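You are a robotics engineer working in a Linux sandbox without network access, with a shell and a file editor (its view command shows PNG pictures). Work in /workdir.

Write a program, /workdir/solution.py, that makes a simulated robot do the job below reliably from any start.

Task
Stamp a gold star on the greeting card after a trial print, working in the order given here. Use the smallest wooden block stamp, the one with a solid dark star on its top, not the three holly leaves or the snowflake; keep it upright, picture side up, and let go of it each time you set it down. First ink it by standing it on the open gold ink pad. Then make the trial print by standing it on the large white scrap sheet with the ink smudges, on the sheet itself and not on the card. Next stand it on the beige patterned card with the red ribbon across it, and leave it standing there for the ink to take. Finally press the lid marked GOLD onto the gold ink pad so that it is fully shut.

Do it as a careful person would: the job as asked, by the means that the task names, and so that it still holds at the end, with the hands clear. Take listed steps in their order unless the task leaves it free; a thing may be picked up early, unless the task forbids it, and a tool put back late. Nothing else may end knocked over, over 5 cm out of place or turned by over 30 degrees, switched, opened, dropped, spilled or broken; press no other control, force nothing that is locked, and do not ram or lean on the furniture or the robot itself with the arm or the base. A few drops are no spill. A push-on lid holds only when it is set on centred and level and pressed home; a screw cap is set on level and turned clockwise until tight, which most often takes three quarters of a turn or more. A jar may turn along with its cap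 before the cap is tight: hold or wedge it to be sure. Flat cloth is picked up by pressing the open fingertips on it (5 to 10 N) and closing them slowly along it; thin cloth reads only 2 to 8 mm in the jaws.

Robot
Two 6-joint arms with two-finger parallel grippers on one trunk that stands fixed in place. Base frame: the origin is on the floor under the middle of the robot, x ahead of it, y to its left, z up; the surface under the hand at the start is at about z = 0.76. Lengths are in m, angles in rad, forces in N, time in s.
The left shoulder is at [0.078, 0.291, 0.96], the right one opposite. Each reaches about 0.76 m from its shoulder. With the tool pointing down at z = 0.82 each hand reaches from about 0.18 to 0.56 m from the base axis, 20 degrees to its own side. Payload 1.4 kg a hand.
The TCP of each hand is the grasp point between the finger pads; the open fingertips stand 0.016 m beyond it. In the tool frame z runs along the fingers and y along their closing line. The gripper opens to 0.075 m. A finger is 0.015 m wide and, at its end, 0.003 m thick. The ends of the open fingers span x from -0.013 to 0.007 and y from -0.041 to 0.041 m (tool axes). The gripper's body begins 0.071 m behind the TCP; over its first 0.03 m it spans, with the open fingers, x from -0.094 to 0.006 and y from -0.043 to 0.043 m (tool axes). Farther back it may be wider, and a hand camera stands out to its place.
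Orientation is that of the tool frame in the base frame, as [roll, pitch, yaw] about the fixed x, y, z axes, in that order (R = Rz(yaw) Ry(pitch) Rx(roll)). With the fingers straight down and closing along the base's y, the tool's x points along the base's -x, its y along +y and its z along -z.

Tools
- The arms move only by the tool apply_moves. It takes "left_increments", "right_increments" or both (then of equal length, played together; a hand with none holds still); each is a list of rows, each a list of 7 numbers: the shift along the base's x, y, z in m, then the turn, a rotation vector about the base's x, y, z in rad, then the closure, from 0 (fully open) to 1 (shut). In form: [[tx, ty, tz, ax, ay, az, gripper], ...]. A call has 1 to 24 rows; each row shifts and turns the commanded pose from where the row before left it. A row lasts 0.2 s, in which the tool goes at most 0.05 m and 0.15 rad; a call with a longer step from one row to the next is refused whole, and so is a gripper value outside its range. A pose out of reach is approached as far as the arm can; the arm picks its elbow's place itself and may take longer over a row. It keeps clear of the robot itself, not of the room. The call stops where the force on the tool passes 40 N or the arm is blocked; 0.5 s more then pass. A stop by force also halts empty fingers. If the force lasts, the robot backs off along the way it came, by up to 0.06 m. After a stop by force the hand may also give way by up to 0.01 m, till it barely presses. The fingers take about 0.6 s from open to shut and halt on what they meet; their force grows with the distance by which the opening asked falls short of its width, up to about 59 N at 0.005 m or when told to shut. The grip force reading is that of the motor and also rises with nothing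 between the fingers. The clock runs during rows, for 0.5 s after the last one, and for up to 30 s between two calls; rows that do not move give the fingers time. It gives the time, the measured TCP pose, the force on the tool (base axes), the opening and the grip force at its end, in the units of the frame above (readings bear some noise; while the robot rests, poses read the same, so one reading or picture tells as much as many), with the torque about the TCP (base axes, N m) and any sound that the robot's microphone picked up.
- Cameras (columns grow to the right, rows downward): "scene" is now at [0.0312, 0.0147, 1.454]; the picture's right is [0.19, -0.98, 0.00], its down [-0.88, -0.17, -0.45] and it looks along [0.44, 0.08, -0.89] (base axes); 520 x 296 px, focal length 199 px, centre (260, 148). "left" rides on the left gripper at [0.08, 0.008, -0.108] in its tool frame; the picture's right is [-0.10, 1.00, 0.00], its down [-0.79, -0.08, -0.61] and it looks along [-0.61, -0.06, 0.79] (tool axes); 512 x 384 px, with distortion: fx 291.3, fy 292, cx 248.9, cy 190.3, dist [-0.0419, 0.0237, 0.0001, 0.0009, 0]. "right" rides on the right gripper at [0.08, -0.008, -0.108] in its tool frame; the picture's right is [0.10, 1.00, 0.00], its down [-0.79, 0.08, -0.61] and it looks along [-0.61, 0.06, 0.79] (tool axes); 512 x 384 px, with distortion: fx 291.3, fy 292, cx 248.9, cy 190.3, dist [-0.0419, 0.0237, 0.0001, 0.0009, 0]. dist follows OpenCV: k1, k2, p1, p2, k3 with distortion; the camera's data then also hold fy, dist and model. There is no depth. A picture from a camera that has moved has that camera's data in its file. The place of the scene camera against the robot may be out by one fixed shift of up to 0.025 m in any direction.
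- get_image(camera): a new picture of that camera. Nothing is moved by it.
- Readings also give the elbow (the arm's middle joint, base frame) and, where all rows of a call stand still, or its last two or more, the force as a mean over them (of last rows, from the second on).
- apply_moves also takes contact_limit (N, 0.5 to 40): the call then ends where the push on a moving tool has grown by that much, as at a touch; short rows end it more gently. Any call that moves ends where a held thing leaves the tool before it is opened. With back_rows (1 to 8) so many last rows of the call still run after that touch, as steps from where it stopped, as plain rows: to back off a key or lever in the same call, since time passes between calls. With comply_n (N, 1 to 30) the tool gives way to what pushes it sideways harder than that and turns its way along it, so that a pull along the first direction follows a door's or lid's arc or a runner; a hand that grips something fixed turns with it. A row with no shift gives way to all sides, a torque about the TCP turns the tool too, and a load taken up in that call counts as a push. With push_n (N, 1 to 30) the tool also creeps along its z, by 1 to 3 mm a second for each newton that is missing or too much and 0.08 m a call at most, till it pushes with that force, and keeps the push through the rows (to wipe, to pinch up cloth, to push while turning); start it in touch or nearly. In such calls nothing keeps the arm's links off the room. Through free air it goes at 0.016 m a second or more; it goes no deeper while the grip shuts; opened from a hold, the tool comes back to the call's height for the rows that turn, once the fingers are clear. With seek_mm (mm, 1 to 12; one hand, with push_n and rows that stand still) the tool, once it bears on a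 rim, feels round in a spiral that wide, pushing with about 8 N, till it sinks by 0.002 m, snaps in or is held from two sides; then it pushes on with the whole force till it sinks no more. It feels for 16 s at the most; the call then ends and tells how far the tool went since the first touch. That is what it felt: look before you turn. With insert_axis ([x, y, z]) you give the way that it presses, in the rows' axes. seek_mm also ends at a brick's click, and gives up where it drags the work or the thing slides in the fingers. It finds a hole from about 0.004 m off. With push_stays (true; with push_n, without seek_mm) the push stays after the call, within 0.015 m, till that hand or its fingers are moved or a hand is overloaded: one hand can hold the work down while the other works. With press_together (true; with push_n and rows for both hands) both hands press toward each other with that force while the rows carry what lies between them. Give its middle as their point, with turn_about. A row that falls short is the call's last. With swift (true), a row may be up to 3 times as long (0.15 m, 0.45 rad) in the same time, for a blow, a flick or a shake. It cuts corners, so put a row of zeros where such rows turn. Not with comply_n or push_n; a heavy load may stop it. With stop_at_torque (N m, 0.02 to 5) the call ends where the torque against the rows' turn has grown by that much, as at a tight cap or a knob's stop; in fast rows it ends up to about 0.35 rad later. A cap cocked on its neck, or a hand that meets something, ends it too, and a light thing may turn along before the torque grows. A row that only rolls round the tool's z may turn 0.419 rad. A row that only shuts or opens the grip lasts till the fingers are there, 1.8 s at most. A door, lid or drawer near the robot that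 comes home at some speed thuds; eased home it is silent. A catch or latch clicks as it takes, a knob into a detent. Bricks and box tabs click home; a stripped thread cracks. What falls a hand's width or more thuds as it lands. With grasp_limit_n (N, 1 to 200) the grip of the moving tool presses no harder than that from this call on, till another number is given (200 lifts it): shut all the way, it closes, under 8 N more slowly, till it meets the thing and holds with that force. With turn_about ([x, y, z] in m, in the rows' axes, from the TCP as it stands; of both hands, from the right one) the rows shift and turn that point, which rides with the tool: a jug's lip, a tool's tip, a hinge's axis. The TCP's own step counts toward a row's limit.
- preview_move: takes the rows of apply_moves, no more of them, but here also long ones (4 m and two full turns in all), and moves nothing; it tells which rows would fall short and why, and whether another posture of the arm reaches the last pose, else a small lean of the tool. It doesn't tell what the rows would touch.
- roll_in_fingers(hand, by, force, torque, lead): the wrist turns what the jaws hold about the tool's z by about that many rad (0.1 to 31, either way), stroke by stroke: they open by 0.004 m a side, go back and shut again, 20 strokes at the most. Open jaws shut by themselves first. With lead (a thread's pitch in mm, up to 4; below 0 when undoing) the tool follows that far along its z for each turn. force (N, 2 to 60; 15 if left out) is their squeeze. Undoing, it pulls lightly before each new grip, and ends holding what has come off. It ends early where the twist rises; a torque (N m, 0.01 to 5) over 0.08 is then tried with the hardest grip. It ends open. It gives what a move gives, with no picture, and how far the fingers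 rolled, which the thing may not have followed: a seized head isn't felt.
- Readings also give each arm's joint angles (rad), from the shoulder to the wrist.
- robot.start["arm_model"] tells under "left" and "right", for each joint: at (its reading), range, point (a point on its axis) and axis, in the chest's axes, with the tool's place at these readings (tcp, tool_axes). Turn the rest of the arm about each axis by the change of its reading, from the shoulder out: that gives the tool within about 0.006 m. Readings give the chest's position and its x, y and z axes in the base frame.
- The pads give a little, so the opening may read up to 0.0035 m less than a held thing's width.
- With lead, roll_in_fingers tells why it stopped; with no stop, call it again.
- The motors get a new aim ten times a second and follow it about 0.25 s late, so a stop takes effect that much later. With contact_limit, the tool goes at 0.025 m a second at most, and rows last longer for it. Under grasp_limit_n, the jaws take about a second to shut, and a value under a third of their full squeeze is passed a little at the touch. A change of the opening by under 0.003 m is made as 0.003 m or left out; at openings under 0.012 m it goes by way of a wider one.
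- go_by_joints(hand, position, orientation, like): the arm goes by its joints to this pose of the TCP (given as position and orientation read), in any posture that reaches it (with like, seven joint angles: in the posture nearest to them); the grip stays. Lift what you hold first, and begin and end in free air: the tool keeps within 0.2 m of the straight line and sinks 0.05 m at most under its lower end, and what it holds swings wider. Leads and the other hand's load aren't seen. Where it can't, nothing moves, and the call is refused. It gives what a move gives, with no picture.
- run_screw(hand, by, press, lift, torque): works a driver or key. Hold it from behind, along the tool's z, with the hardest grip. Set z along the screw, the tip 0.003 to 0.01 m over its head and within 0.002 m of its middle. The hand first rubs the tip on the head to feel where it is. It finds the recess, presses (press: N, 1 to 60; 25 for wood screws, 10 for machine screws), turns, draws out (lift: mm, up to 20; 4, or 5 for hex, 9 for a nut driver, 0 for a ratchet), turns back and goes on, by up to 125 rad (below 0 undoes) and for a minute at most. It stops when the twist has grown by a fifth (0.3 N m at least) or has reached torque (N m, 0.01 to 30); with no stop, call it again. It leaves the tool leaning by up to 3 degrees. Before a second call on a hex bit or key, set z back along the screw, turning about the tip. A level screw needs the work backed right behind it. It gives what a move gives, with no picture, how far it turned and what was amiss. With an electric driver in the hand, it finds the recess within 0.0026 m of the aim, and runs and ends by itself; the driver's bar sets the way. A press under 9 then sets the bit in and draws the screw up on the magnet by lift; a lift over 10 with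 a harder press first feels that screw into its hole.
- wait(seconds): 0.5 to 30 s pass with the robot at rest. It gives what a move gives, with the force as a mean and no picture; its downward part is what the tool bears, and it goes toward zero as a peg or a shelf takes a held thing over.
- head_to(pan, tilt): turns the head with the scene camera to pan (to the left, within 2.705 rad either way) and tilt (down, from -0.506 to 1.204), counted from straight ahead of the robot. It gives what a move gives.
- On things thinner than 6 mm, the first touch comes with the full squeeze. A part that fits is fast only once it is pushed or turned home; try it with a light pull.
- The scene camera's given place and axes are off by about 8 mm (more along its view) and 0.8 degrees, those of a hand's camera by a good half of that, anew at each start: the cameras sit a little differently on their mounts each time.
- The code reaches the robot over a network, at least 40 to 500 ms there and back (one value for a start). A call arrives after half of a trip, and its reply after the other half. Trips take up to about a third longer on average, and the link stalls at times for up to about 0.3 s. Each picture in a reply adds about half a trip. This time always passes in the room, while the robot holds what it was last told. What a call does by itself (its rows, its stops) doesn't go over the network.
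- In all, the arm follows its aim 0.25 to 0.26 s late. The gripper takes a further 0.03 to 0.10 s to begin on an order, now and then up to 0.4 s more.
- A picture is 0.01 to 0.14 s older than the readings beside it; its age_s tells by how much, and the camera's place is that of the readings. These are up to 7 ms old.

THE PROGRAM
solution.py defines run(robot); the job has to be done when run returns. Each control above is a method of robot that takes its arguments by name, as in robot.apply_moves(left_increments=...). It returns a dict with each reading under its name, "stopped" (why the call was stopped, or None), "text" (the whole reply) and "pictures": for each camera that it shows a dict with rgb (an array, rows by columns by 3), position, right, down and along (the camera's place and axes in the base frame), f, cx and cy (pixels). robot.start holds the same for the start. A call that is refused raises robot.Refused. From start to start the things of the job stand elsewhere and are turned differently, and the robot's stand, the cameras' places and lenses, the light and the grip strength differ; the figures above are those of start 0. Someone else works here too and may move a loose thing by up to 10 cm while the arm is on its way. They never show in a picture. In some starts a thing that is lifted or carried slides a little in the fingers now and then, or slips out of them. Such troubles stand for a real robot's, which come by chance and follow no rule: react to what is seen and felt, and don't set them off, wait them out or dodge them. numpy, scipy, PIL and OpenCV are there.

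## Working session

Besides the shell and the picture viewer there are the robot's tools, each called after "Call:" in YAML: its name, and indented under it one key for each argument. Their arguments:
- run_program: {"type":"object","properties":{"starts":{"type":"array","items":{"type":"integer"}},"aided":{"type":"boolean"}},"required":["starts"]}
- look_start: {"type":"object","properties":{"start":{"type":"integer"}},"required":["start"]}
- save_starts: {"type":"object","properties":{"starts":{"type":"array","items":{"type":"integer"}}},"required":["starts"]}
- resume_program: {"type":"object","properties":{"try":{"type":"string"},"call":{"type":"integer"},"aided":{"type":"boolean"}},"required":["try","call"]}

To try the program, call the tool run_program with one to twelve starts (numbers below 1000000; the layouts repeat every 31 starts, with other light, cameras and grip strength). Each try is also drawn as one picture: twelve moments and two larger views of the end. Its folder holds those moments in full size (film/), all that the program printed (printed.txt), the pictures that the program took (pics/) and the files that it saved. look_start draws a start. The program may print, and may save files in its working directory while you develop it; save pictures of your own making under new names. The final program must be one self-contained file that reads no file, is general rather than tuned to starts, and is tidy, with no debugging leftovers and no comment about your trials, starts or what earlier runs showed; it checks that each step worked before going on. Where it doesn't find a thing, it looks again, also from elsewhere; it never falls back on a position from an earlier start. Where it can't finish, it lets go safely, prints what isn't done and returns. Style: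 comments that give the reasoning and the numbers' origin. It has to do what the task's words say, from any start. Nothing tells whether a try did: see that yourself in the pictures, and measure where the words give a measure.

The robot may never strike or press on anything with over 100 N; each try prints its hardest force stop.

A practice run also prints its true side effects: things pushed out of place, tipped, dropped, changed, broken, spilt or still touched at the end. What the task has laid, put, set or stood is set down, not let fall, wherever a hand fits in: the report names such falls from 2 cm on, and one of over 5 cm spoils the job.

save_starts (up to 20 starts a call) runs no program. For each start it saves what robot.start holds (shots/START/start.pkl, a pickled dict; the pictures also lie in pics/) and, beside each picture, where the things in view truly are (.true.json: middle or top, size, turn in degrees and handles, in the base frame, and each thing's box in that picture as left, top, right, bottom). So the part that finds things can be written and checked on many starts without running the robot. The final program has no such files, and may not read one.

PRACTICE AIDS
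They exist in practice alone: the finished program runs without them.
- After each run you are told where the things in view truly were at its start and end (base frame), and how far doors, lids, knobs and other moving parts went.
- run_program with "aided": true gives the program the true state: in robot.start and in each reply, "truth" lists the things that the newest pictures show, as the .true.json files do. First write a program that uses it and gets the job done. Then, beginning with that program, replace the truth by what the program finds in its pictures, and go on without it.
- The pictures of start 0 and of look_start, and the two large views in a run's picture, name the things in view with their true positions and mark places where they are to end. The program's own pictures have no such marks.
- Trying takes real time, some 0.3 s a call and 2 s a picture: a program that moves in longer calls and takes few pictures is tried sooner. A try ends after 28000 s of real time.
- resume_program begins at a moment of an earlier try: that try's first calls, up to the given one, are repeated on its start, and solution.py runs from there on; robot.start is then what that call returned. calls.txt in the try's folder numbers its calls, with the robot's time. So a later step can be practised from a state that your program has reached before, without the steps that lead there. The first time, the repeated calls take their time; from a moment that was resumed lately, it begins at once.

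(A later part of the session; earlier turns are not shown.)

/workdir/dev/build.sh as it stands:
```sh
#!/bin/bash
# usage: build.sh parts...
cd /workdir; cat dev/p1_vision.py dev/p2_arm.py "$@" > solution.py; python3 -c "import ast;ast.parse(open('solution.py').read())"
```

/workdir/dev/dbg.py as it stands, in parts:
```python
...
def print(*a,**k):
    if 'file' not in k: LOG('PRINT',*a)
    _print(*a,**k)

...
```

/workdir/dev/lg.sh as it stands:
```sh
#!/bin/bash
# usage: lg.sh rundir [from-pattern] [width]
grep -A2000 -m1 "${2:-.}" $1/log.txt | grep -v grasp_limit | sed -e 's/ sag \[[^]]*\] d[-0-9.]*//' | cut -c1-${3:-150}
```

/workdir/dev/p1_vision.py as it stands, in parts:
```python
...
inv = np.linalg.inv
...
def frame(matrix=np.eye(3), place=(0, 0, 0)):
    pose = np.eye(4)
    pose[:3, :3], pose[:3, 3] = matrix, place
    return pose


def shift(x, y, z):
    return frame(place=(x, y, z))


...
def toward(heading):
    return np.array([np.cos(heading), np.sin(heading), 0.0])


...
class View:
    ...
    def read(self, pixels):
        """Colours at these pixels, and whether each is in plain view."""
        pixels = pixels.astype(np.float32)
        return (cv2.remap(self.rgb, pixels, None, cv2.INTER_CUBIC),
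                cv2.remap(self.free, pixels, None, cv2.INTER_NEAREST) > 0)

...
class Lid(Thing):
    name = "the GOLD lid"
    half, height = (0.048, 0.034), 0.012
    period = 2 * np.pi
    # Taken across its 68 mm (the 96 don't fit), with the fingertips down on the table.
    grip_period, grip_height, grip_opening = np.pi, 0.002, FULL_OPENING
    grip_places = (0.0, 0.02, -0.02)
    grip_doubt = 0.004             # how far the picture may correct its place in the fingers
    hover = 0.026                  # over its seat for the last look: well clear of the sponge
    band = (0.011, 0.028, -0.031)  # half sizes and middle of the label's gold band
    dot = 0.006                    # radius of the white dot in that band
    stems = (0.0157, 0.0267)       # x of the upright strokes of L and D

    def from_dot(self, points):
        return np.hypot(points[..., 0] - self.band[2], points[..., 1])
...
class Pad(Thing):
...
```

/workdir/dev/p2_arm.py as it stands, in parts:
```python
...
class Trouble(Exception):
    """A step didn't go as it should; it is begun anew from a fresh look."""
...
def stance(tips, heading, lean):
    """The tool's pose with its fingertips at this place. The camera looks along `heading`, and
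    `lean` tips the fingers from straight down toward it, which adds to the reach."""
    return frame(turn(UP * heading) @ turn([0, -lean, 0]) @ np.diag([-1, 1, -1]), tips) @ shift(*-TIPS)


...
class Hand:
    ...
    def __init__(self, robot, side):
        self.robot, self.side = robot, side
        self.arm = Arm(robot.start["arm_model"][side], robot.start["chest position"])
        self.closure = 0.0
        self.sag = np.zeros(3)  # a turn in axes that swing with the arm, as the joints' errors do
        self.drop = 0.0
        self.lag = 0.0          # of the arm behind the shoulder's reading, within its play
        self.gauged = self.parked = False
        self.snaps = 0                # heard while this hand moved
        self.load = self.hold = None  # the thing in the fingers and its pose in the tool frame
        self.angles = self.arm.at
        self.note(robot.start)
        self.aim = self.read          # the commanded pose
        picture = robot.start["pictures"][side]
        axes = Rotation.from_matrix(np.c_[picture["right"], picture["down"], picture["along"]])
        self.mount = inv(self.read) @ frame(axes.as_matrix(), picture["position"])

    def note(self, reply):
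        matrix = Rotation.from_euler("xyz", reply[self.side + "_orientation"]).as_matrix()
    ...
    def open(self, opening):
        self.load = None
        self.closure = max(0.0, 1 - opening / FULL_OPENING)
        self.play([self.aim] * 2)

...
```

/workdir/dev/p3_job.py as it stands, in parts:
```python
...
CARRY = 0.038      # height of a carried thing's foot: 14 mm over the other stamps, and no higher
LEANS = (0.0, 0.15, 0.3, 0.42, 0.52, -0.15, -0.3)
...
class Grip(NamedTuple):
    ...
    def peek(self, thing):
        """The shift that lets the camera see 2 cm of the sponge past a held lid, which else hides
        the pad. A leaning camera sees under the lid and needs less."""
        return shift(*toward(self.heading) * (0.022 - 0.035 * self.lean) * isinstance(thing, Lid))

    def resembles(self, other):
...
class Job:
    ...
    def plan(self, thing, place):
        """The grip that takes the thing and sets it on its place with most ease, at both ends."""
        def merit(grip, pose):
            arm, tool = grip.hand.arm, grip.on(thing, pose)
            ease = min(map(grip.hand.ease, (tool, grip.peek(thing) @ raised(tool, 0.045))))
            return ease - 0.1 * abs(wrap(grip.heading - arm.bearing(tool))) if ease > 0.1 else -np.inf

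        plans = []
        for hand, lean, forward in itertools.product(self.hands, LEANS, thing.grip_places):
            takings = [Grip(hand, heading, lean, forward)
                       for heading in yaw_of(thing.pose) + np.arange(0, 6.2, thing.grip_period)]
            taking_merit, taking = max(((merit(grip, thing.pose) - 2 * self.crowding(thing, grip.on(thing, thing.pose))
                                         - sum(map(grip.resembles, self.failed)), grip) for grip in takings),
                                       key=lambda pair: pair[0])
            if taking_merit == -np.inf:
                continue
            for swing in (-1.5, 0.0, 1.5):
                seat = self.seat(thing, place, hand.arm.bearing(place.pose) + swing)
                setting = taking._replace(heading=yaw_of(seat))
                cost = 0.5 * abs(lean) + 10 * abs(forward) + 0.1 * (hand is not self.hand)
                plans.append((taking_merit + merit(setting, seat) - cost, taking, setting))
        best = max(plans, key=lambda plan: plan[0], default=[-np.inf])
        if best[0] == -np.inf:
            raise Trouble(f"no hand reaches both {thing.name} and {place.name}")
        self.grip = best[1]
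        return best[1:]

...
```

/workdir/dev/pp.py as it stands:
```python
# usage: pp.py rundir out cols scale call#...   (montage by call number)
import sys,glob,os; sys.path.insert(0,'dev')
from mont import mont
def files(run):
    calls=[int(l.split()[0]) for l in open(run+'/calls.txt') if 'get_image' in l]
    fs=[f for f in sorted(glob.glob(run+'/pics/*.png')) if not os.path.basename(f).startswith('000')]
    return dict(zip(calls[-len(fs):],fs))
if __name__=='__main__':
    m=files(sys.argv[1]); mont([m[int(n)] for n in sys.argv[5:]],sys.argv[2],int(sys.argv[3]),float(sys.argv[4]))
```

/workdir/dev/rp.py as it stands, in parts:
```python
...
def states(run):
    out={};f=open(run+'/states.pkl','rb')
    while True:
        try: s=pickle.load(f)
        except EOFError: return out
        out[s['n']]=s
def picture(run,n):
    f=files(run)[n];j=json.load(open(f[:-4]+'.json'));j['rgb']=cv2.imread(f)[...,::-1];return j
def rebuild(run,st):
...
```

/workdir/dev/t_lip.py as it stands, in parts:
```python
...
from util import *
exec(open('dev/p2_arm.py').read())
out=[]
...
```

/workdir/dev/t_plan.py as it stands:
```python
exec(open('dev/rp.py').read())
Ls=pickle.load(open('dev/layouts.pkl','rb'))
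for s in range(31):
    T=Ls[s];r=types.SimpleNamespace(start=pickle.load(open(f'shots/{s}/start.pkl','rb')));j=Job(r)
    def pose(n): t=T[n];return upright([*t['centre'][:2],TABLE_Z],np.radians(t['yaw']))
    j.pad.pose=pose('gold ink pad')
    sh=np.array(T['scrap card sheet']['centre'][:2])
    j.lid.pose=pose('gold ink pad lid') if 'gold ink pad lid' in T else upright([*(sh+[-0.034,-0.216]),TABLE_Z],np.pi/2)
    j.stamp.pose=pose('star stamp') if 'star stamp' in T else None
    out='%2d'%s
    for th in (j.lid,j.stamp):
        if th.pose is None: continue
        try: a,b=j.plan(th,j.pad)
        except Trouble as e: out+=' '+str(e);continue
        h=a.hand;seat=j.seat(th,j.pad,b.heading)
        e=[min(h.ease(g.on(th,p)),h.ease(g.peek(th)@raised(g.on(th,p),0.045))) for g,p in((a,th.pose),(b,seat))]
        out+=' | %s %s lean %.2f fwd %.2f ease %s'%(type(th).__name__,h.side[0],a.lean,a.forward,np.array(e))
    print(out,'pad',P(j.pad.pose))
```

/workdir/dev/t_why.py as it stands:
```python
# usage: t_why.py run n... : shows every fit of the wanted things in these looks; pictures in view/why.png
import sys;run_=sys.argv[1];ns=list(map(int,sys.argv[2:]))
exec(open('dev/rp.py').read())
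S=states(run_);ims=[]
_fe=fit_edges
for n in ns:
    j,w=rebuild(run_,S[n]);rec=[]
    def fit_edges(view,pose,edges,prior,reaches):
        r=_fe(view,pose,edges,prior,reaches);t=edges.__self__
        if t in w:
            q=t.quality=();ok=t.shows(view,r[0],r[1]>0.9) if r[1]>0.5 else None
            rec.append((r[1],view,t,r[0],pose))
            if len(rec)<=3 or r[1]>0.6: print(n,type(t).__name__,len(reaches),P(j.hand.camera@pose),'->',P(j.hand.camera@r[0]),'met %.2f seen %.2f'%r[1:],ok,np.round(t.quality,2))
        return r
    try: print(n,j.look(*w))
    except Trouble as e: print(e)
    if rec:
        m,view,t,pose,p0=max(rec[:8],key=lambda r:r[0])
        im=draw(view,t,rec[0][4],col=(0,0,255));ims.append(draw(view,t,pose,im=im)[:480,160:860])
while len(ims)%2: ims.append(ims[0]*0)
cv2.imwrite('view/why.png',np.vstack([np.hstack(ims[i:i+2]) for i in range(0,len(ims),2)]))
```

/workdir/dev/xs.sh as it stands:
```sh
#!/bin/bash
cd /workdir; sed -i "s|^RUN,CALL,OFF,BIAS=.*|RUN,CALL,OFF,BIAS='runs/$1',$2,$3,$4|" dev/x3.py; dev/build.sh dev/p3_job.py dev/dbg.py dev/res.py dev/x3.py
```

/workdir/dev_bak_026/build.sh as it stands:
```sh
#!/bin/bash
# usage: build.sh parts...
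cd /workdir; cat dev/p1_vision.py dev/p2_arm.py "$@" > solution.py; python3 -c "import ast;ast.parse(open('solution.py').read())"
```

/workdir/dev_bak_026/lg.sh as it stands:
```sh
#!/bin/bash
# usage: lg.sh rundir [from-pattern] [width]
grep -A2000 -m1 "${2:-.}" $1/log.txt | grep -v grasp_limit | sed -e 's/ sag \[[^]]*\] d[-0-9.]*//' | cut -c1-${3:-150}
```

```bash
cd /workdir && dev/lg.sh runs/038_start19 "PLAN the GOLD" 250 | sed -e 's/hold \[[^]]*\]//' | head -50; python3 dev/t_why.py runs/038_start19 $(grep -m4 "MISS Pad" runs/038_start19/log.txt | sed -e 's/ #\([0-9]*\).*/\1/') | cut -c1-160 | head -50
```

```text
PLAN the GOLD lid -> the gold ink pad: right lean 0.00 take 86 set 3 fwd 0.000
 #122 r tips [314.9 -17.4  54.7] h86 OK Lid [314.2 -20.1 0.0 y85.6 t0.0] q[1.0, 1.0, 0.78, 0.68] 
  closed in 0.050 off [-0.7 -2.7 -2.7]
 #124 r tips [314.  -19.8  24.9] h86 OK Lid [314.9 -20.3 0.0 y85.5 t0.0] q[1.0, 1.0, 0.79, 0.68] 
  closed in 0.022 off [ 0.9 -0.5 -0.9]
  closed in 0.000 off [ 1.1 -0.5 -0.5]
 #127 r tips [314.6 -20.8   2.5] h86 OK  load [314.7 -20.2 0.2 y85.5 t0.2]  q[0.97, 0.84, 0.8, 0.68]
 #130 r tips [434.4 -93.2  40.7] h4 OK Pad [421.0 -85.4 0.5 y3.2 t0.1] q[1.0, 0.2, 0.57, 0.63, 0.91, 1.0, 0.86] load [435.0 -93.1 38.2 y3.5 t0.1]  q[0.98, 0.84, 0.77, 0.67]
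 #132 r tips [443.2 -84.1  42.1] h3 MISS Pad [421.0 -85.4 0.5 y3.2 t0.1] q[0.05, 0.36] load [444.3 -84.2 34.2 y2.7 t3.3]  q[0.98, 0.86, 0.75, 0.67]
 #134 r tips [444.  -83.3  42.4] h3 MISS Pad [421.0 -85.4 0.5 y3.2 t0.1] q[0.15, 0.38] load [445.2 -83.3 34.5 y2.8 t3.5]  q[0.98, 0.86, 0.76, 0.68]
 #136 r tips [381.9 -88.2  40.8] h3 MISS Pad [421.0 -85.4 0.5 y3.2 t0.1] q[0.22, 0.57] load [383.0 -88.2 33.0 y2.7 t3.3]  q[1.0, 0.86, 0.75, 0.67]
 #138 r tips [331.9 -89.5  41.6] h3 OK Pad [422.1 -91.9 0.2 y3.1 t0.1] q[1.0, 0.44, 0.58, 0.65, 0.91, 1.0, 0.87] load [333.0 -89.6 33.8 y2.7 t3.1]  q[0.98, 0.86, 0.75, 0.68]
 #140 r tips [444.3 -89.8  46.4] h3 MISS Pad [422.1 -91.9 0.2 y3.1 t0.1] q[0.17, 0.58] load [445.0 -89.8 38.5 y3.1 t0.6]  q[0.98, 0.86, 0.75, 0.67]
 #142 r tips [445.3 -89.   46.8] h3 MISS Pad [422.1 -91.9 0.2 y3.1 t0.1] q[0.16, 0.59] load [446.1 -89.0 38.9 y3.1 t0.8]  q[0.99, 0.86, 0.74, 0.67]
 #144 r tips [384.1 -94.7  44.5] h3 MISS Pad [422.1 -91.9 0.2 y3.1 t0.1] q[0.21, 0.78] load [384.9 -94.7 36.6 y3.1 t0.6]  q[1.0, 0.86, 0.74, 0.67]
 #146 r tips [334.2 -97.9  45.7] h3 OK Pad [421.6 -91.5 0.2 y3.1 t0.2] q[1.0, 0.41, 0.61, 0.64, 0.92, 1.0, 0.86] load [334.8 -97.9 37.9 y3.2 t0.1]  q[0.99, 0.86, 0.75, 0.67]
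 #148 r tips [442.8 -89.8  48. ] h3 MISS Pad [421.6 -91.5 0.2 y3.1 t0.2] q[0.19, 0.59] load [443.5 -89.8 40.1 y3.1 t0.3]  q[0.98, 0.86, 0.75, 0.67]
 #150 r tips [443.4 -89.6  47.9] h3 MISS Pad [421.6 -91.5 0.2 y3.1 t0.2] q[0.2, 0.59] load [444.1 -89.6 40.0 y3.1 t0.4]  q[0.98, 0.86, 0.75, 0.67]
 #152 r tips [382.2 -93.6  46.2] h3 MISS Pad [421.6 -91.5 0.2 y3.1 t0.2] q[0.22, 0.59] load [382.9 -93.7 38.3 y2.9 t0.0]  q[1.0, 0.86, 0.75, 0.67]
 #154 r tips [333.2 -97.8  48. ] h3 OK Pad [421.7 -91.5 0.2 y3.1 t0.2] q[1.0, 0.43, 0.59, 0.67, 0.92, 1.0, 0.86] load [333.8 -97.8 40.1 y2.9 t0.2]  q[0.98, 0.86, 0.75, 0.67]
PRINT Beginning again: the gold ink pad keeps out of sight.
   #155 t=263.4 {} [317.5 -18.8 822.3] [-1.8, -1.8, 0.3] 0.0215 ['stopped in row 18 (right hand): the held thing left the tool; the commanded pose is now the measured one']
PRINT Beginning again: the right arm fell short: stopped in row 18 (right hand): the held thing left the tool; the commanded pose is now the measured one.
DONE recover
 #159 r tips [333.8 -96.2 108.5] h37 OK Lid [323.1 -25.0 0.3 y77.9 t0.1] q[1.0, 0.82, 0.78, 0.68] 
        TRUE lid-pad [-44.  108.5] dyaw 74 tilt 0 z [0.76, 0.772] pad [0.422, -0.089] 8.0
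 #161 r tips [420.6 -91.4 111.4] h30 OK Pad [418.8 -87.0 0.0 y3.2 t0.0] q[0.99, 0.98, 0.58, 0.63, 0.94, 1.0, 0.86] 
 #163 r tips [323.3 -25.8 109.1] h46 OK Lid [317.0 -24.7 1.1 y77.9 t0.7] q[1.0, 0.98, 0.74, 0.67] 
        TRUE lid-pad [-26.  114.2] dyaw 74 tilt 0 z [0.76, 0.772] pad [0.422, -0.089] 8.0
PLAN the GOLD lid -> the gold ink pad: right lean 0.00 take 78 set 3 fwd 0.000
 #167 r tips [315.7 -25.3  54.4] h78 OK Lid [315.6 -27.2 0.6 y77.9 t0.3] q[1.0, 1.0, 0.78, 0.67] 
        TRUE lid-pad [ 38.9 110.5] dyaw 74 tilt 0 z [0.76, 0.772] pad [0.422, -0.089] 8.0
  closed in 0.050 off [-0.1 -1.9 -1.8]
 #169 r tips [315.3 -27.   25.9] h78 OK Lid [316.2 -27.9 0.3 y77.8 t0.4] q[1.0, 1.0, 0.78, 0.68] 
        TRUE lid-pad [ 39.1 110.4] dyaw 74 tilt 0 z [0.76, 0.772] pad [0.422, -0.089] 8.0
  closed in 0.022 off [ 0.9 -0.8 -1.6]
  closed in 0.000 off [ 0.9 -0.8 -0.4]
 #172 r tips [315.1 -27.    2.7] h78 OK  load [315.0 -27.5 0.4 y77.6 t0.4]  q[0.99, 0.83, 0.8, 0.68]
 #175 r tips [437.5 -90.3  41.1] h4 MISS Pad [413.8 -93.0 -0.8 y3.4 t0.5] q[0.13, 0.47] load [437.5 -90.4 34.5 y3.5 t3.9]  q[0.99, 0.85, 0.75, 0.67]
 #177 r tips [437.5 -90.   41.7] h4 MISS Pad [413.8 -93.0 -0.8 y3.4 t0.5] q[0.13, 0.46] load [437.6 -90.0 35.1 y3.6 t4.0]  q[0.99, 0.85, 0.75, 0.67]
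 #179 r tips [377.4 -94.5  39.4] h3 MISS Pad [413.8 -93.0 -0.8 y3.4 t0.5] q[0.29, 0.71] load [377.4 -94.6 32.9 y2.9 t3.8]  q[0.98, 0.85, 0.76, 0.67]
 #181 r tips [327.6 -97.5  41.6] h3 OK Pad [422.3 -91.4 0.4 y3.1 t0.1] q[1.0, 0.41, 0.59, 0.65, 0.94, 1.0, 0.87] load [327.7 -97.5 35.1 y3.1 t3.7]  q[0.98, 0.85, 0.72, 0.67]
 #183 r tips [444.7 -89.6  45.4] h3 MISS Pad [422.3 -91.4 0.4 y3.1 t0.1] q[0.16, 0.55] load [444.4 -89.7 38.9 y3.3 t0.7]  q[0.98, 0.85, 0.75, 0.67]
 #185 r tips [445.8 -89.6  45.4] h3 MISS Pad [422.3 -91.4 0.4 y3.1 t0.1] q[0.16, 0.57] load [445.6 -89.7 38.9 y3.2 t0.9]  q[0.99, 0.85, 0.74, 0.67]
 #187 r tips [384.  -95.9  44. ] h3 MISS Pad [422.3 -91.4 0.4 y3.1 t0.1] q[0.24, 0.71] load [383.7 -95.9 37.5 y3.1 t0.6]  q[0.99, 0.85, 0.75, 0.67]
 #189 r tips [335.4 -96.8  44.2] h3 OK Pad [421.8 -91.3 0.8 y3.0 t0.0] q[1.0, 0.39, 0.61, 0.64, 0.93, 1.0, 0.86] load [335.1 -96.8 37.7 y3.1 t0.7]  q[0.99, 0.85, 0.75, 0.67]
 #191 r tips [444.8 -90.   46.5] h4 MISS Pad [421.8 -91.3 0.8 y3.0 t0.0] q[0.17, 0.57] load [444.5 -90.0 40.0 y3.4 t0.4]  q[0.97, 0.85, 0.75, 0.66]
 #193 r tips [446.1 -89.3  47.5] h4 MISS Pad [421.8 -91.3 0.8 y3.0 t0.0] q[0.16, 0.59] load [445.8 -89.3 41.0 y3.4 t0.6]  q[0.96, 0.85, 0.75, 0.67]
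 #195 r tips [384.7 -95.1  44.9] h3 MISS Pad [421.8 -91.3 0.8 y3.0 t0.0] q[0.26, 0.7] load [384.4 -95.2 38.4 y3.2 t0.4]  q[0.99, 0.85, 0.74, 0.67]
 #197 r tips [334.7 -97.1  46.3] h3 OK Pad [422.2 -91.1 1.1 y3.0 t0.1] q[1.0, 0.4, 0.61, 0.64, 0.93, 1.0, 0.86] load [334.4 -97.2 39.8 y3.2 t0.4]  q[0.99, 0.85, 0.75, 0.67]
132 Pad 4 [421.0 -85.4 0.5 y3.2 t0.1] -> [420.9 -84.3 0.3 y3.2 t0.0] met 1.00 seen 0.09 True [0.5  0.58 0.86 1.   0.88]
132 Pad 6 [421.0 -85.4 0.5 y3.2 t0.1] -> [420.9 -84.3 0.3 y3.2 t0.0] met 1.00 seen 0.09 True [0.5  0.58 0.86 1.   0.88]
132 Pad 6 [430.0 -84.9 0.5 y3.2 t0.1] -> [430.0 -83.6 0.2 y3.5 t0.0] met 0.35 seen 0.18 None []
132 Pad 6 [416.1 -77.9 0.5 y3.2 t0.1] -> [416.4 -84.5 0.4 y3.4 t0.1] met 1.00 seen 0.09 True [0.49 0.57 0.87 1.   0.88]
132 Pad 6 [412.0 -85.9 0.5 y3.2 t0.1] -> [411.7 -84.8 0.4 y3.3 t0.1] met 1.00 seen 0.09 True [0.5  0.57 0.86 1.   0.87]
132 Pad 6 [416.9 -93.4 0.5 y3.2 t0.1] -> [414.4 -84.5 0.3 y3.6 t0.1] met 1.00 seen 0.10 True [0.5  0.58 0.86 1.   0.88]
132 Pad 6 [425.9 -92.9 0.5 y3.2 t0.1] -> [423.9 -84.0 0.3 y3.5 t0.0] met 0.80 seen 0.11 True [0.52 0.57 0.87 1.   0.88]
132 False
134 Pad 4 [421.0 -85.4 0.5 y3.2 t0.1] -> [420.8 -83.8 0.8 y3.4 t0.0] met 1.00 seen 0.10 True [0.5  0.58 0.86 1.   0.87]
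134 Pad 6 [421.0 -85.4 0.5 y3.2 t0.1] -> [420.9 -83.8 0.8 y3.4 t0.0] met 1.00 seen 0.10 True [0.5  0.58 0.86 1.   0.87]
134 Pad 6 [430.0 -84.9 0.5 y3.2 t0.1] -> [430.0 -82.9 0.6 y3.9 t0.1] met 0.39 seen 0.20 None []
134 Pad 6 [425.1 -77.4 0.5 y3.2 t0.1] -> [425.3 -83.3 0.7 y3.7 t0.1] met 0.74 seen 0.12 True [0.52 0.58 0.86 1.   0.88]
134 Pad 6 [416.1 -77.9 0.5 y3.2 t0.1] -> [416.9 -84.0 0.8 y3.5 t0.0] met 1.00 seen 0.09 True [0.5  0.58 0.86 1.   0.87]
134 Pad 6 [412.0 -85.9 0.5 y3.2 t0.1] -> [412.0 -84.1 0.8 y3.7 t0.0] met 1.00 seen 0.10 True [0.5  0.58 0.86 1.   0.87]
134 Pad 6 [416.9 -93.4 0.5 y3.2 t0.1] -> [414.8 -84.1 0.7 y3.4 t0.0] met 1.00 seen 0.09 True [0.5  0.58 0.86 1.   0.87]
134 Pad 6 [425.9 -92.9 0.5 y3.2 t0.1] -> [423.8 -83.4 0.8 y3.7 t0.0] met 1.00 seen 0.09 True [0.51 0.58 0.86 1.   0.87]
134 False
136 Pad 4 [408.2 18.5 0.0 y171.0 t0.0] -> [408.5 20.2 0.0 y173.5 t0.0] met 0.29 seen 0.66 None []
136 Pad 6 [408.2 18.5 0.0 y171.0 t0.0] -> [408.5 20.2 0.0 y173.5 t0.0] met 0.29 seen 0.66 None []
136 Pad 4 [408.2 -191.5 0.0 y90.0 t0.0] -> [411.9 -191.5 -0.0 y85.5 t0.0] met 0.24 seen 0.58 None []
136 False
140 Pad 4 [422.1 -91.9 0.2 y3.1 t0.1] -> [422.0 -90.0 0.0 y3.2 t0.0] met 0.26 seen 0.10 None []
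140 Pad 6 [422.1 -91.9 0.2 y3.1 t0.1] -> [421.8 -84.9 0.9 y3.4 t0.0] met 1.00 seen 0.10 True [0.53 0.59 0.91 1.   0.91]
140 Pad 6 [431.1 -91.5 0.2 y3.1 t0.1] -> [430.6 -84.3 0.7 y3.4 t0.0] met 0.30 seen 0.18 None []
140 Pad 6 [417.2 -84.4 0.2 y3.1 t0.1] -> [417.3 -85.2 1.0 y3.2 t0.1] met 1.00 seen 0.11 True [0.52 0.6  0.9  1.   0.9 ]
140 Pad 6 [413.1 -92.4 0.2 y3.1 t0.1] -> [412.5 -85.6 1.0 y3.0 t0.0] met 1.00 seen 0.10 True [0.53 0.59 0.9  1.   0.91]
140 False
```

View /workdir/view/why.png

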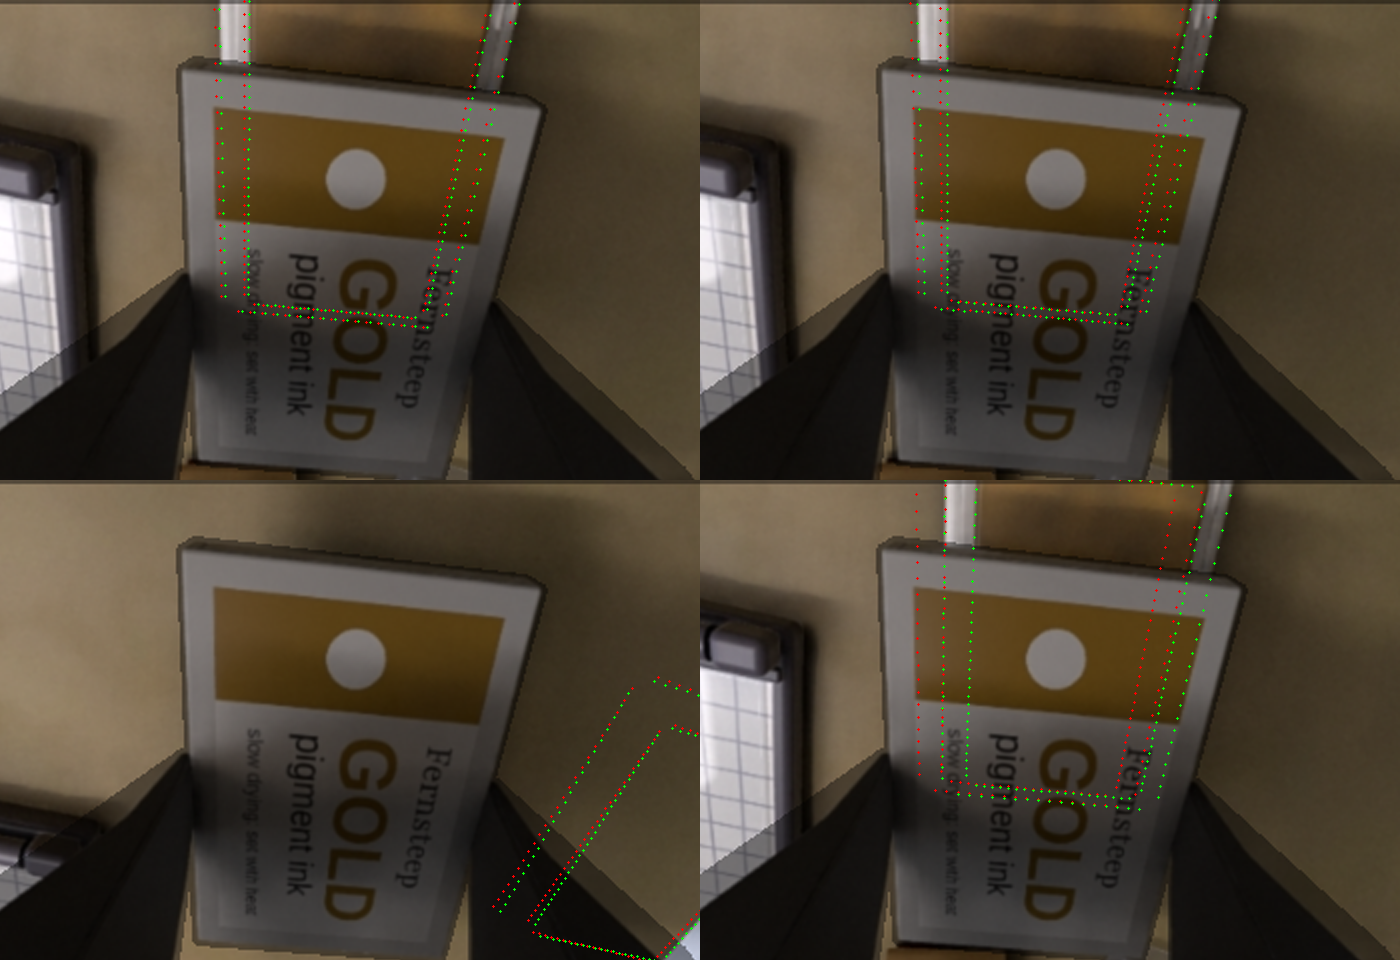

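```bash
cd /workdir && cat > dev/t_top.py <<'E'
import glob
exec(open('dev/rp.py').read())
for run in sorted(glob.glob('runs/03[678]_*')):
    S=states(run);st0=pickle.load(open(run+'/start.pkl','rb'));p=st0['pictures']['right']
    m=[s for s in S.values() if s['side']=='right'][-1]['mount']
    ray=m[:3,:3]@[0,-(p['cy']-3)/p['fy'],1]
    c=stance([0,0,0.040],0,0)@m;r=c[:3,:3]@[0,-(p['cy']-3)/p['fy'],1]
    D=-(c[0,3]-r[0]/r[2]*(c[2,3]-0.0145))
    near=-(c[0,3]+(-0.048-c[0,3])*(c[2,3]-0.0145)/(c[2,3]-0.038))
    print(run[5:],'fy %.0f cy %.0f'%(p['fy'],p['cy']),m[:3,3]*1000,'top angle %.1f'%np.degrees(np.arctan2(-ray[0],ray[2])),'strip %.0f..%.0f'%(near*1000,D*1000),[round(s['hold2'][0,3]*1000,1) for s in S.values() if s['load']=='lid'][:4])
E
python3 dev/t_top.py; python3 - <<'E'
import pickle,numpy as np
v=[]
for s in range(31):
    p=pickle.load(open(f'/workdir/shots/{s}/start.pkl','rb'))['pictures']['right'];v.append((p['fy'],p['cy'],np.degrees(np.arctan(p['cy']/p['fy']))))
print(np.percentile(v,[0,10,50,90,100],axis=0).round(1))
E
```

```text
036_start2 fy 292 cy 190 [  86.05   -5.71 -110.15] top angle 4.9 strip 41..71 [np.float64(4.0), np.float64(4.1), np.float64(4.0), np.float64(4.0)]
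036_start24 fy 292 cy 190 [  76.36   -8.24 -110.35] top angle 5.0 strip 43..61 [np.float64(4.7), np.float64(4.8), np.float64(4.8), np.float64(4.8)]
036_start5 fy 292 cy 190 [  86.37   -4.83 -112.13] top angle 5.1 strip 41..71 [np.float64(0.9), np.float64(0.8), np.float64(0.9)]
036_start8 fy 292 cy 190 [  82.76   -6.37 -108.7 ] top angle 4.9 strip 42..68 [np.float64(3.2), np.float64(3.1), np.float64(3.2), np.float64(3.2)]
037_start0 fy 292 cy 190 [  81.35   -8.47 -107.32] top angle 4.9 strip 42..67 [np.float64(0.8), np.float64(0.7), np.float64(0.7)]
037_start1 fy 292 cy 190 [  87.1  -11.5 -108.1] top angle 5.0 strip 41..72 [np.float64(1.7), np.float64(1.9), np.float64(1.9), np.float64(1.9)]
037_start10 fy 292 cy 190 [  80.34   -9.21 -111.67] top angle 4.9 strip 43..65 [np.float64(2.3), np.float64(2.3), np.float64(2.3)]
037_start11 fy 292 cy 190 [  78.5    -6.94 -101.96] top angle 5.0 strip 42..64 [np.float64(3.7), np.float64(3.6), np.float64(3.7), np.float64(3.6)]
037_start3 fy 292 cy 190 [  78.82   -8.56 -109.98] top angle 4.9 strip 43..64 [np.float64(0.8), np.float64(0.8), np.float64(0.8)]
037_start4 fy 292 cy 190 [  77.12   -8.88 -110.57] top angle 5.0 strip 43..62 [np.float64(2.7), np.float64(2.7), np.float64(2.7), np.float64(3.4)]
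037_start6 fy 292 cy 190 [  82.01   -9.36 -113.64] top angle 5.0 strip 42..67 [np.float64(2.9), np.float64(3.1), np.float64(2.9)]
037_start7 fy 292 cy 190 [  76.52   -8.31 -102.01] top angle 4.9 strip 43..62 [np.float64(5.5), np.float64(5.5), np.float64(5.5), np.float64(5.4)]
038_start12 fy 292 cy 190 [  82.37   -7.23 -105.8 ] top angle 4.9 strip 42..68 [np.float64(1.2), np.float64(1.1), np.float64(1.1)]
038_start13 fy 292 cy 190 [  78.12  -10.8  -106.06] top angle 5.0 strip 43..63 [np.float64(1.0), np.float64(0.9), np.float64(1.0)]
038_start14 fy 292 cy 190 [  75.92   -7.09 -107.83] top angle 5.1 strip 43..61 [np.float64(2.9), np.float64(2.9), np.float64(2.9), np.float64(2.9)]
038_start16 fy 292 cy 190 [  82.15   -5.02 -113.28] top angle 5.0 strip 42..67 [np.float64(2.1), np.float64(2.0), np.float64(2.0)]
038_start17 fy 292 cy 190 [  80.65  -12.25 -110.9 ] top angle 5.0 strip 42..65 [np.float64(3.6), np.float64(3.6), np.float64(3.6)]
038_start18 fy 292 cy 190 [  82.65   -8.36 -114.7 ] top angle 5.0 strip 42..67 [np.float64(1.3), np.float64(2.0), np.float64(1.9)]
038_start19 fy 292 cy 190 [  71.53   -6.63 -103.83] top angle 5.0 strip 44..57 [np.float64(1.4), np.float64(1.4), np.float64(0.9), np.float64(0.8)]
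038_start7 fy 292 cy 190 [  76.51   -8.31 -102.  ] top angle 4.9 strip 43..62 [np.float64(3.2), np.float64(3.6), np.float64(3.6), np.float64(3.6)]
[[292.  190.3  33.1]
 [292.  190.3  33.1]
 [292.  190.3  33.1]
 [292.  190.3  33.1]
 [292.  190.3  33.1]]
```

```bash
cd /workdir && python3 - <<'E'
def sub(f,a,b):
    s=open(f).read();assert s.count(a)==1,(f,a,s.count(a));open(f,'w').write(s.replace(a,b))
v='dev/p1_vision.py';a='dev/p2_arm.py';j='dev/p3_job.py'
sub(j,'''        """The shift that lets the camera see 2 cm of the sponge past a held lid, which else hides
        the pad. A leaning camera sees under the lid and needs less."""
        return shift(*toward(self.heading) * (0.022 - 0.035 * self.lean) * isinstance(thing, Lid))
''','''        """The shift that shows the pad's near end past a held lid, which else hides it: the
        sponge's edge comes midway between the lid and the top of the picture."""
        if not isinstance(thing, Lid):
            return np.eye(4)
        gap = CARRY - Pad.height  # x is counted from the lid's middle here, z from the sponge
        camera = stance([-self.forward, 0, gap + thing.grip_height], 0, self.lean) @ self.hand.mount
        eye = camera[:3, 3]
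        rays = camera[:3, :3] @ self.hand.top_ray, [-thing.half[0], 0, gap] - eye
        midway = np.mean([eye[0] - eye[2] * ray[0] / ray[2] for ray in rays])
        return shift(*toward(self.heading) * (-Pad.sponge[0] - midway))
''')
sub(a,'''        self.mount = inv(self.read) @ frame(axes.as_matrix(), picture["position"])
''','''        self.mount = inv(self.read) @ frame(axes.as_matrix(), picture["position"])
        self.top_ray = np.array([0, -picture["cy"] / picture["fy"], 1])  # in the camera's frame
''')
sub(v,'''    # Taken across its 68 mm (the 96 don't fit), with the fingertips down on the table.
''','''    # Taken across its 68 mm (the 96 don't fit), with the fingertips down on the table; by choice
    # a little behind its middle, which leaves the camera more room to see past it.
''')
sub(v,"grip_places = (0.0, 0.02, -0.02)","grip_places = (0.01, 0.025, 0.0)")
sub(j,"cost = 0.5 * abs(lean) + 10 * abs(forward) + 0.1 * (hand is not self.hand)","cost = 0.5 * abs(lean) + 15 * abs(forward - thing.grip_places[0]) + 0.1 * (hand is not self.hand)")
sub(a,'''                self.aim = self.read
                raise OutOfReach''','''                self.aim = self.read
                if self.load and "held thing left" in reply["text"]:
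                    raise Trouble(f"{self.load.name} has slipped out of the fingers")
                raise OutOfReach''')
E
python3 dev/t_plan.py | cut -c1-48 | paste - - - ; python3 - <<'E'
import os;os.chdir('/workdir')
exec(open('dev/rp.py').read())
j,w=rebuild('runs/038_start19',states('runs/038_start19')[130])
for f in (0,0.01,0.025): print([round(Grip(j.hand,0,l,f).peek(j.lid)[0,3]*1000,1) for l in LEANS])
E
```

```text
 0 | Lid r lean 0.15 fwd 0.01 ease [1. 1.] | Sta	 1 | Lid r lean 0.15 fwd 0.01 ease [1.   0.93] |	 2 | Lid r lean 0.42 fwd 0.01 ease [1.   0.99] |
 3 | Lid r lean 0.00 fwd 0.01 ease [1. 1.] | Sta	 4 | Lid r lean 0.30 fwd 0.01 ease [1. 1.] | Sta	 5 | Lid r lean 0.15 fwd 0.01 ease [1. 1.] | Sta
 6 | Lid r lean 0.42 fwd 0.01 ease [1. 1.] | Sta	 7 | Lid r lean 0.42 fwd 0.01 ease [1. 1.] | Sta	 8 | Lid r lean 0.52 fwd 0.01 ease [1.   0.97] |
 9 | Lid r lean 0.00 fwd 0.01 ease [1. 1.] | Sta	10 | Lid r lean 0.30 fwd 0.01 ease [1. 1.] | Sta	11 | Lid r lean 0.52 fwd 0.01 ease [1.   0.99] |
12 | Lid r lean 0.15 fwd 0.01 ease [1. 1.] | Sta	13 | Lid r lean 0.00 fwd 0.01 ease [1. 1.] | Sta	14 | Lid r lean 0.30 fwd 0.01 ease [1. 1.] | Sta
15 | Lid r lean 0.52 fwd 0.01 ease [1. 1.] | Sta	16 | Lid r lean 0.00 fwd 0.01 ease [1. 1.] | Sta	17 | Lid r lean 0.15 fwd 0.01 ease [1. 1.] | Sta
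18 | Lid r lean 0.15 fwd 0.01 ease [1.   0.96] |	19 | Lid r lean 0.00 fwd 0.01 ease [1. 1.] | Sta	20 | Lid r lean -0.15 fwd 0.01 ease [1.   0.95] 
21 | Lid r lean 0.42 fwd 0.01 ease [1. 1.] | Sta	22 | Lid r lean 0.52 fwd 0.01 ease [1. 1.] | Sta	23 | Lid r lean 0.15 fwd 0.01 ease [1. 1.] | Sta
24 | Lid r lean 0.42 fwd 0.01 ease [1. 1.] | Sta	25 | Lid r lean 0.15 fwd 0.01 ease [1.   0.96] |	26 | Lid r lean 0.30 fwd 0.01 ease [1. 1.] | Sta
27 | Lid r lean 0.30 fwd 0.01 ease [1. 1.] | Sta	28 | Lid r lean 0.30 fwd 0.01 ease [1. 1.] | Sta	29 | Lid r lean 0.00 fwd 0.01 ease [1. 1.] | Sta
30 | Lid r lean 0.15 fwd 0.01 ease [1. 1.] | Sta		
[np.float64(11.0), np.float64(7.8), np.float64(4.9), np.float64(2.6), np.float64(0.5), np.float64(14.5), np.float64(18.7)]
[np.float64(15.1), np.float64(11.8), np.float64(8.8), np.float64(6.3), np.float64(3.9), np.float64(18.7), np.float64(22.9)]
[np.float64(21.2), np.float64(17.8), np.float64(14.5), np.float64(11.7), np.float64(9.0), np.float64(24.9), np.float64(29.2)]
```

```bash
cd /workdir && dev/build.sh dev/p3_job.py dev/dbg.py
```

```text
(no output)
```

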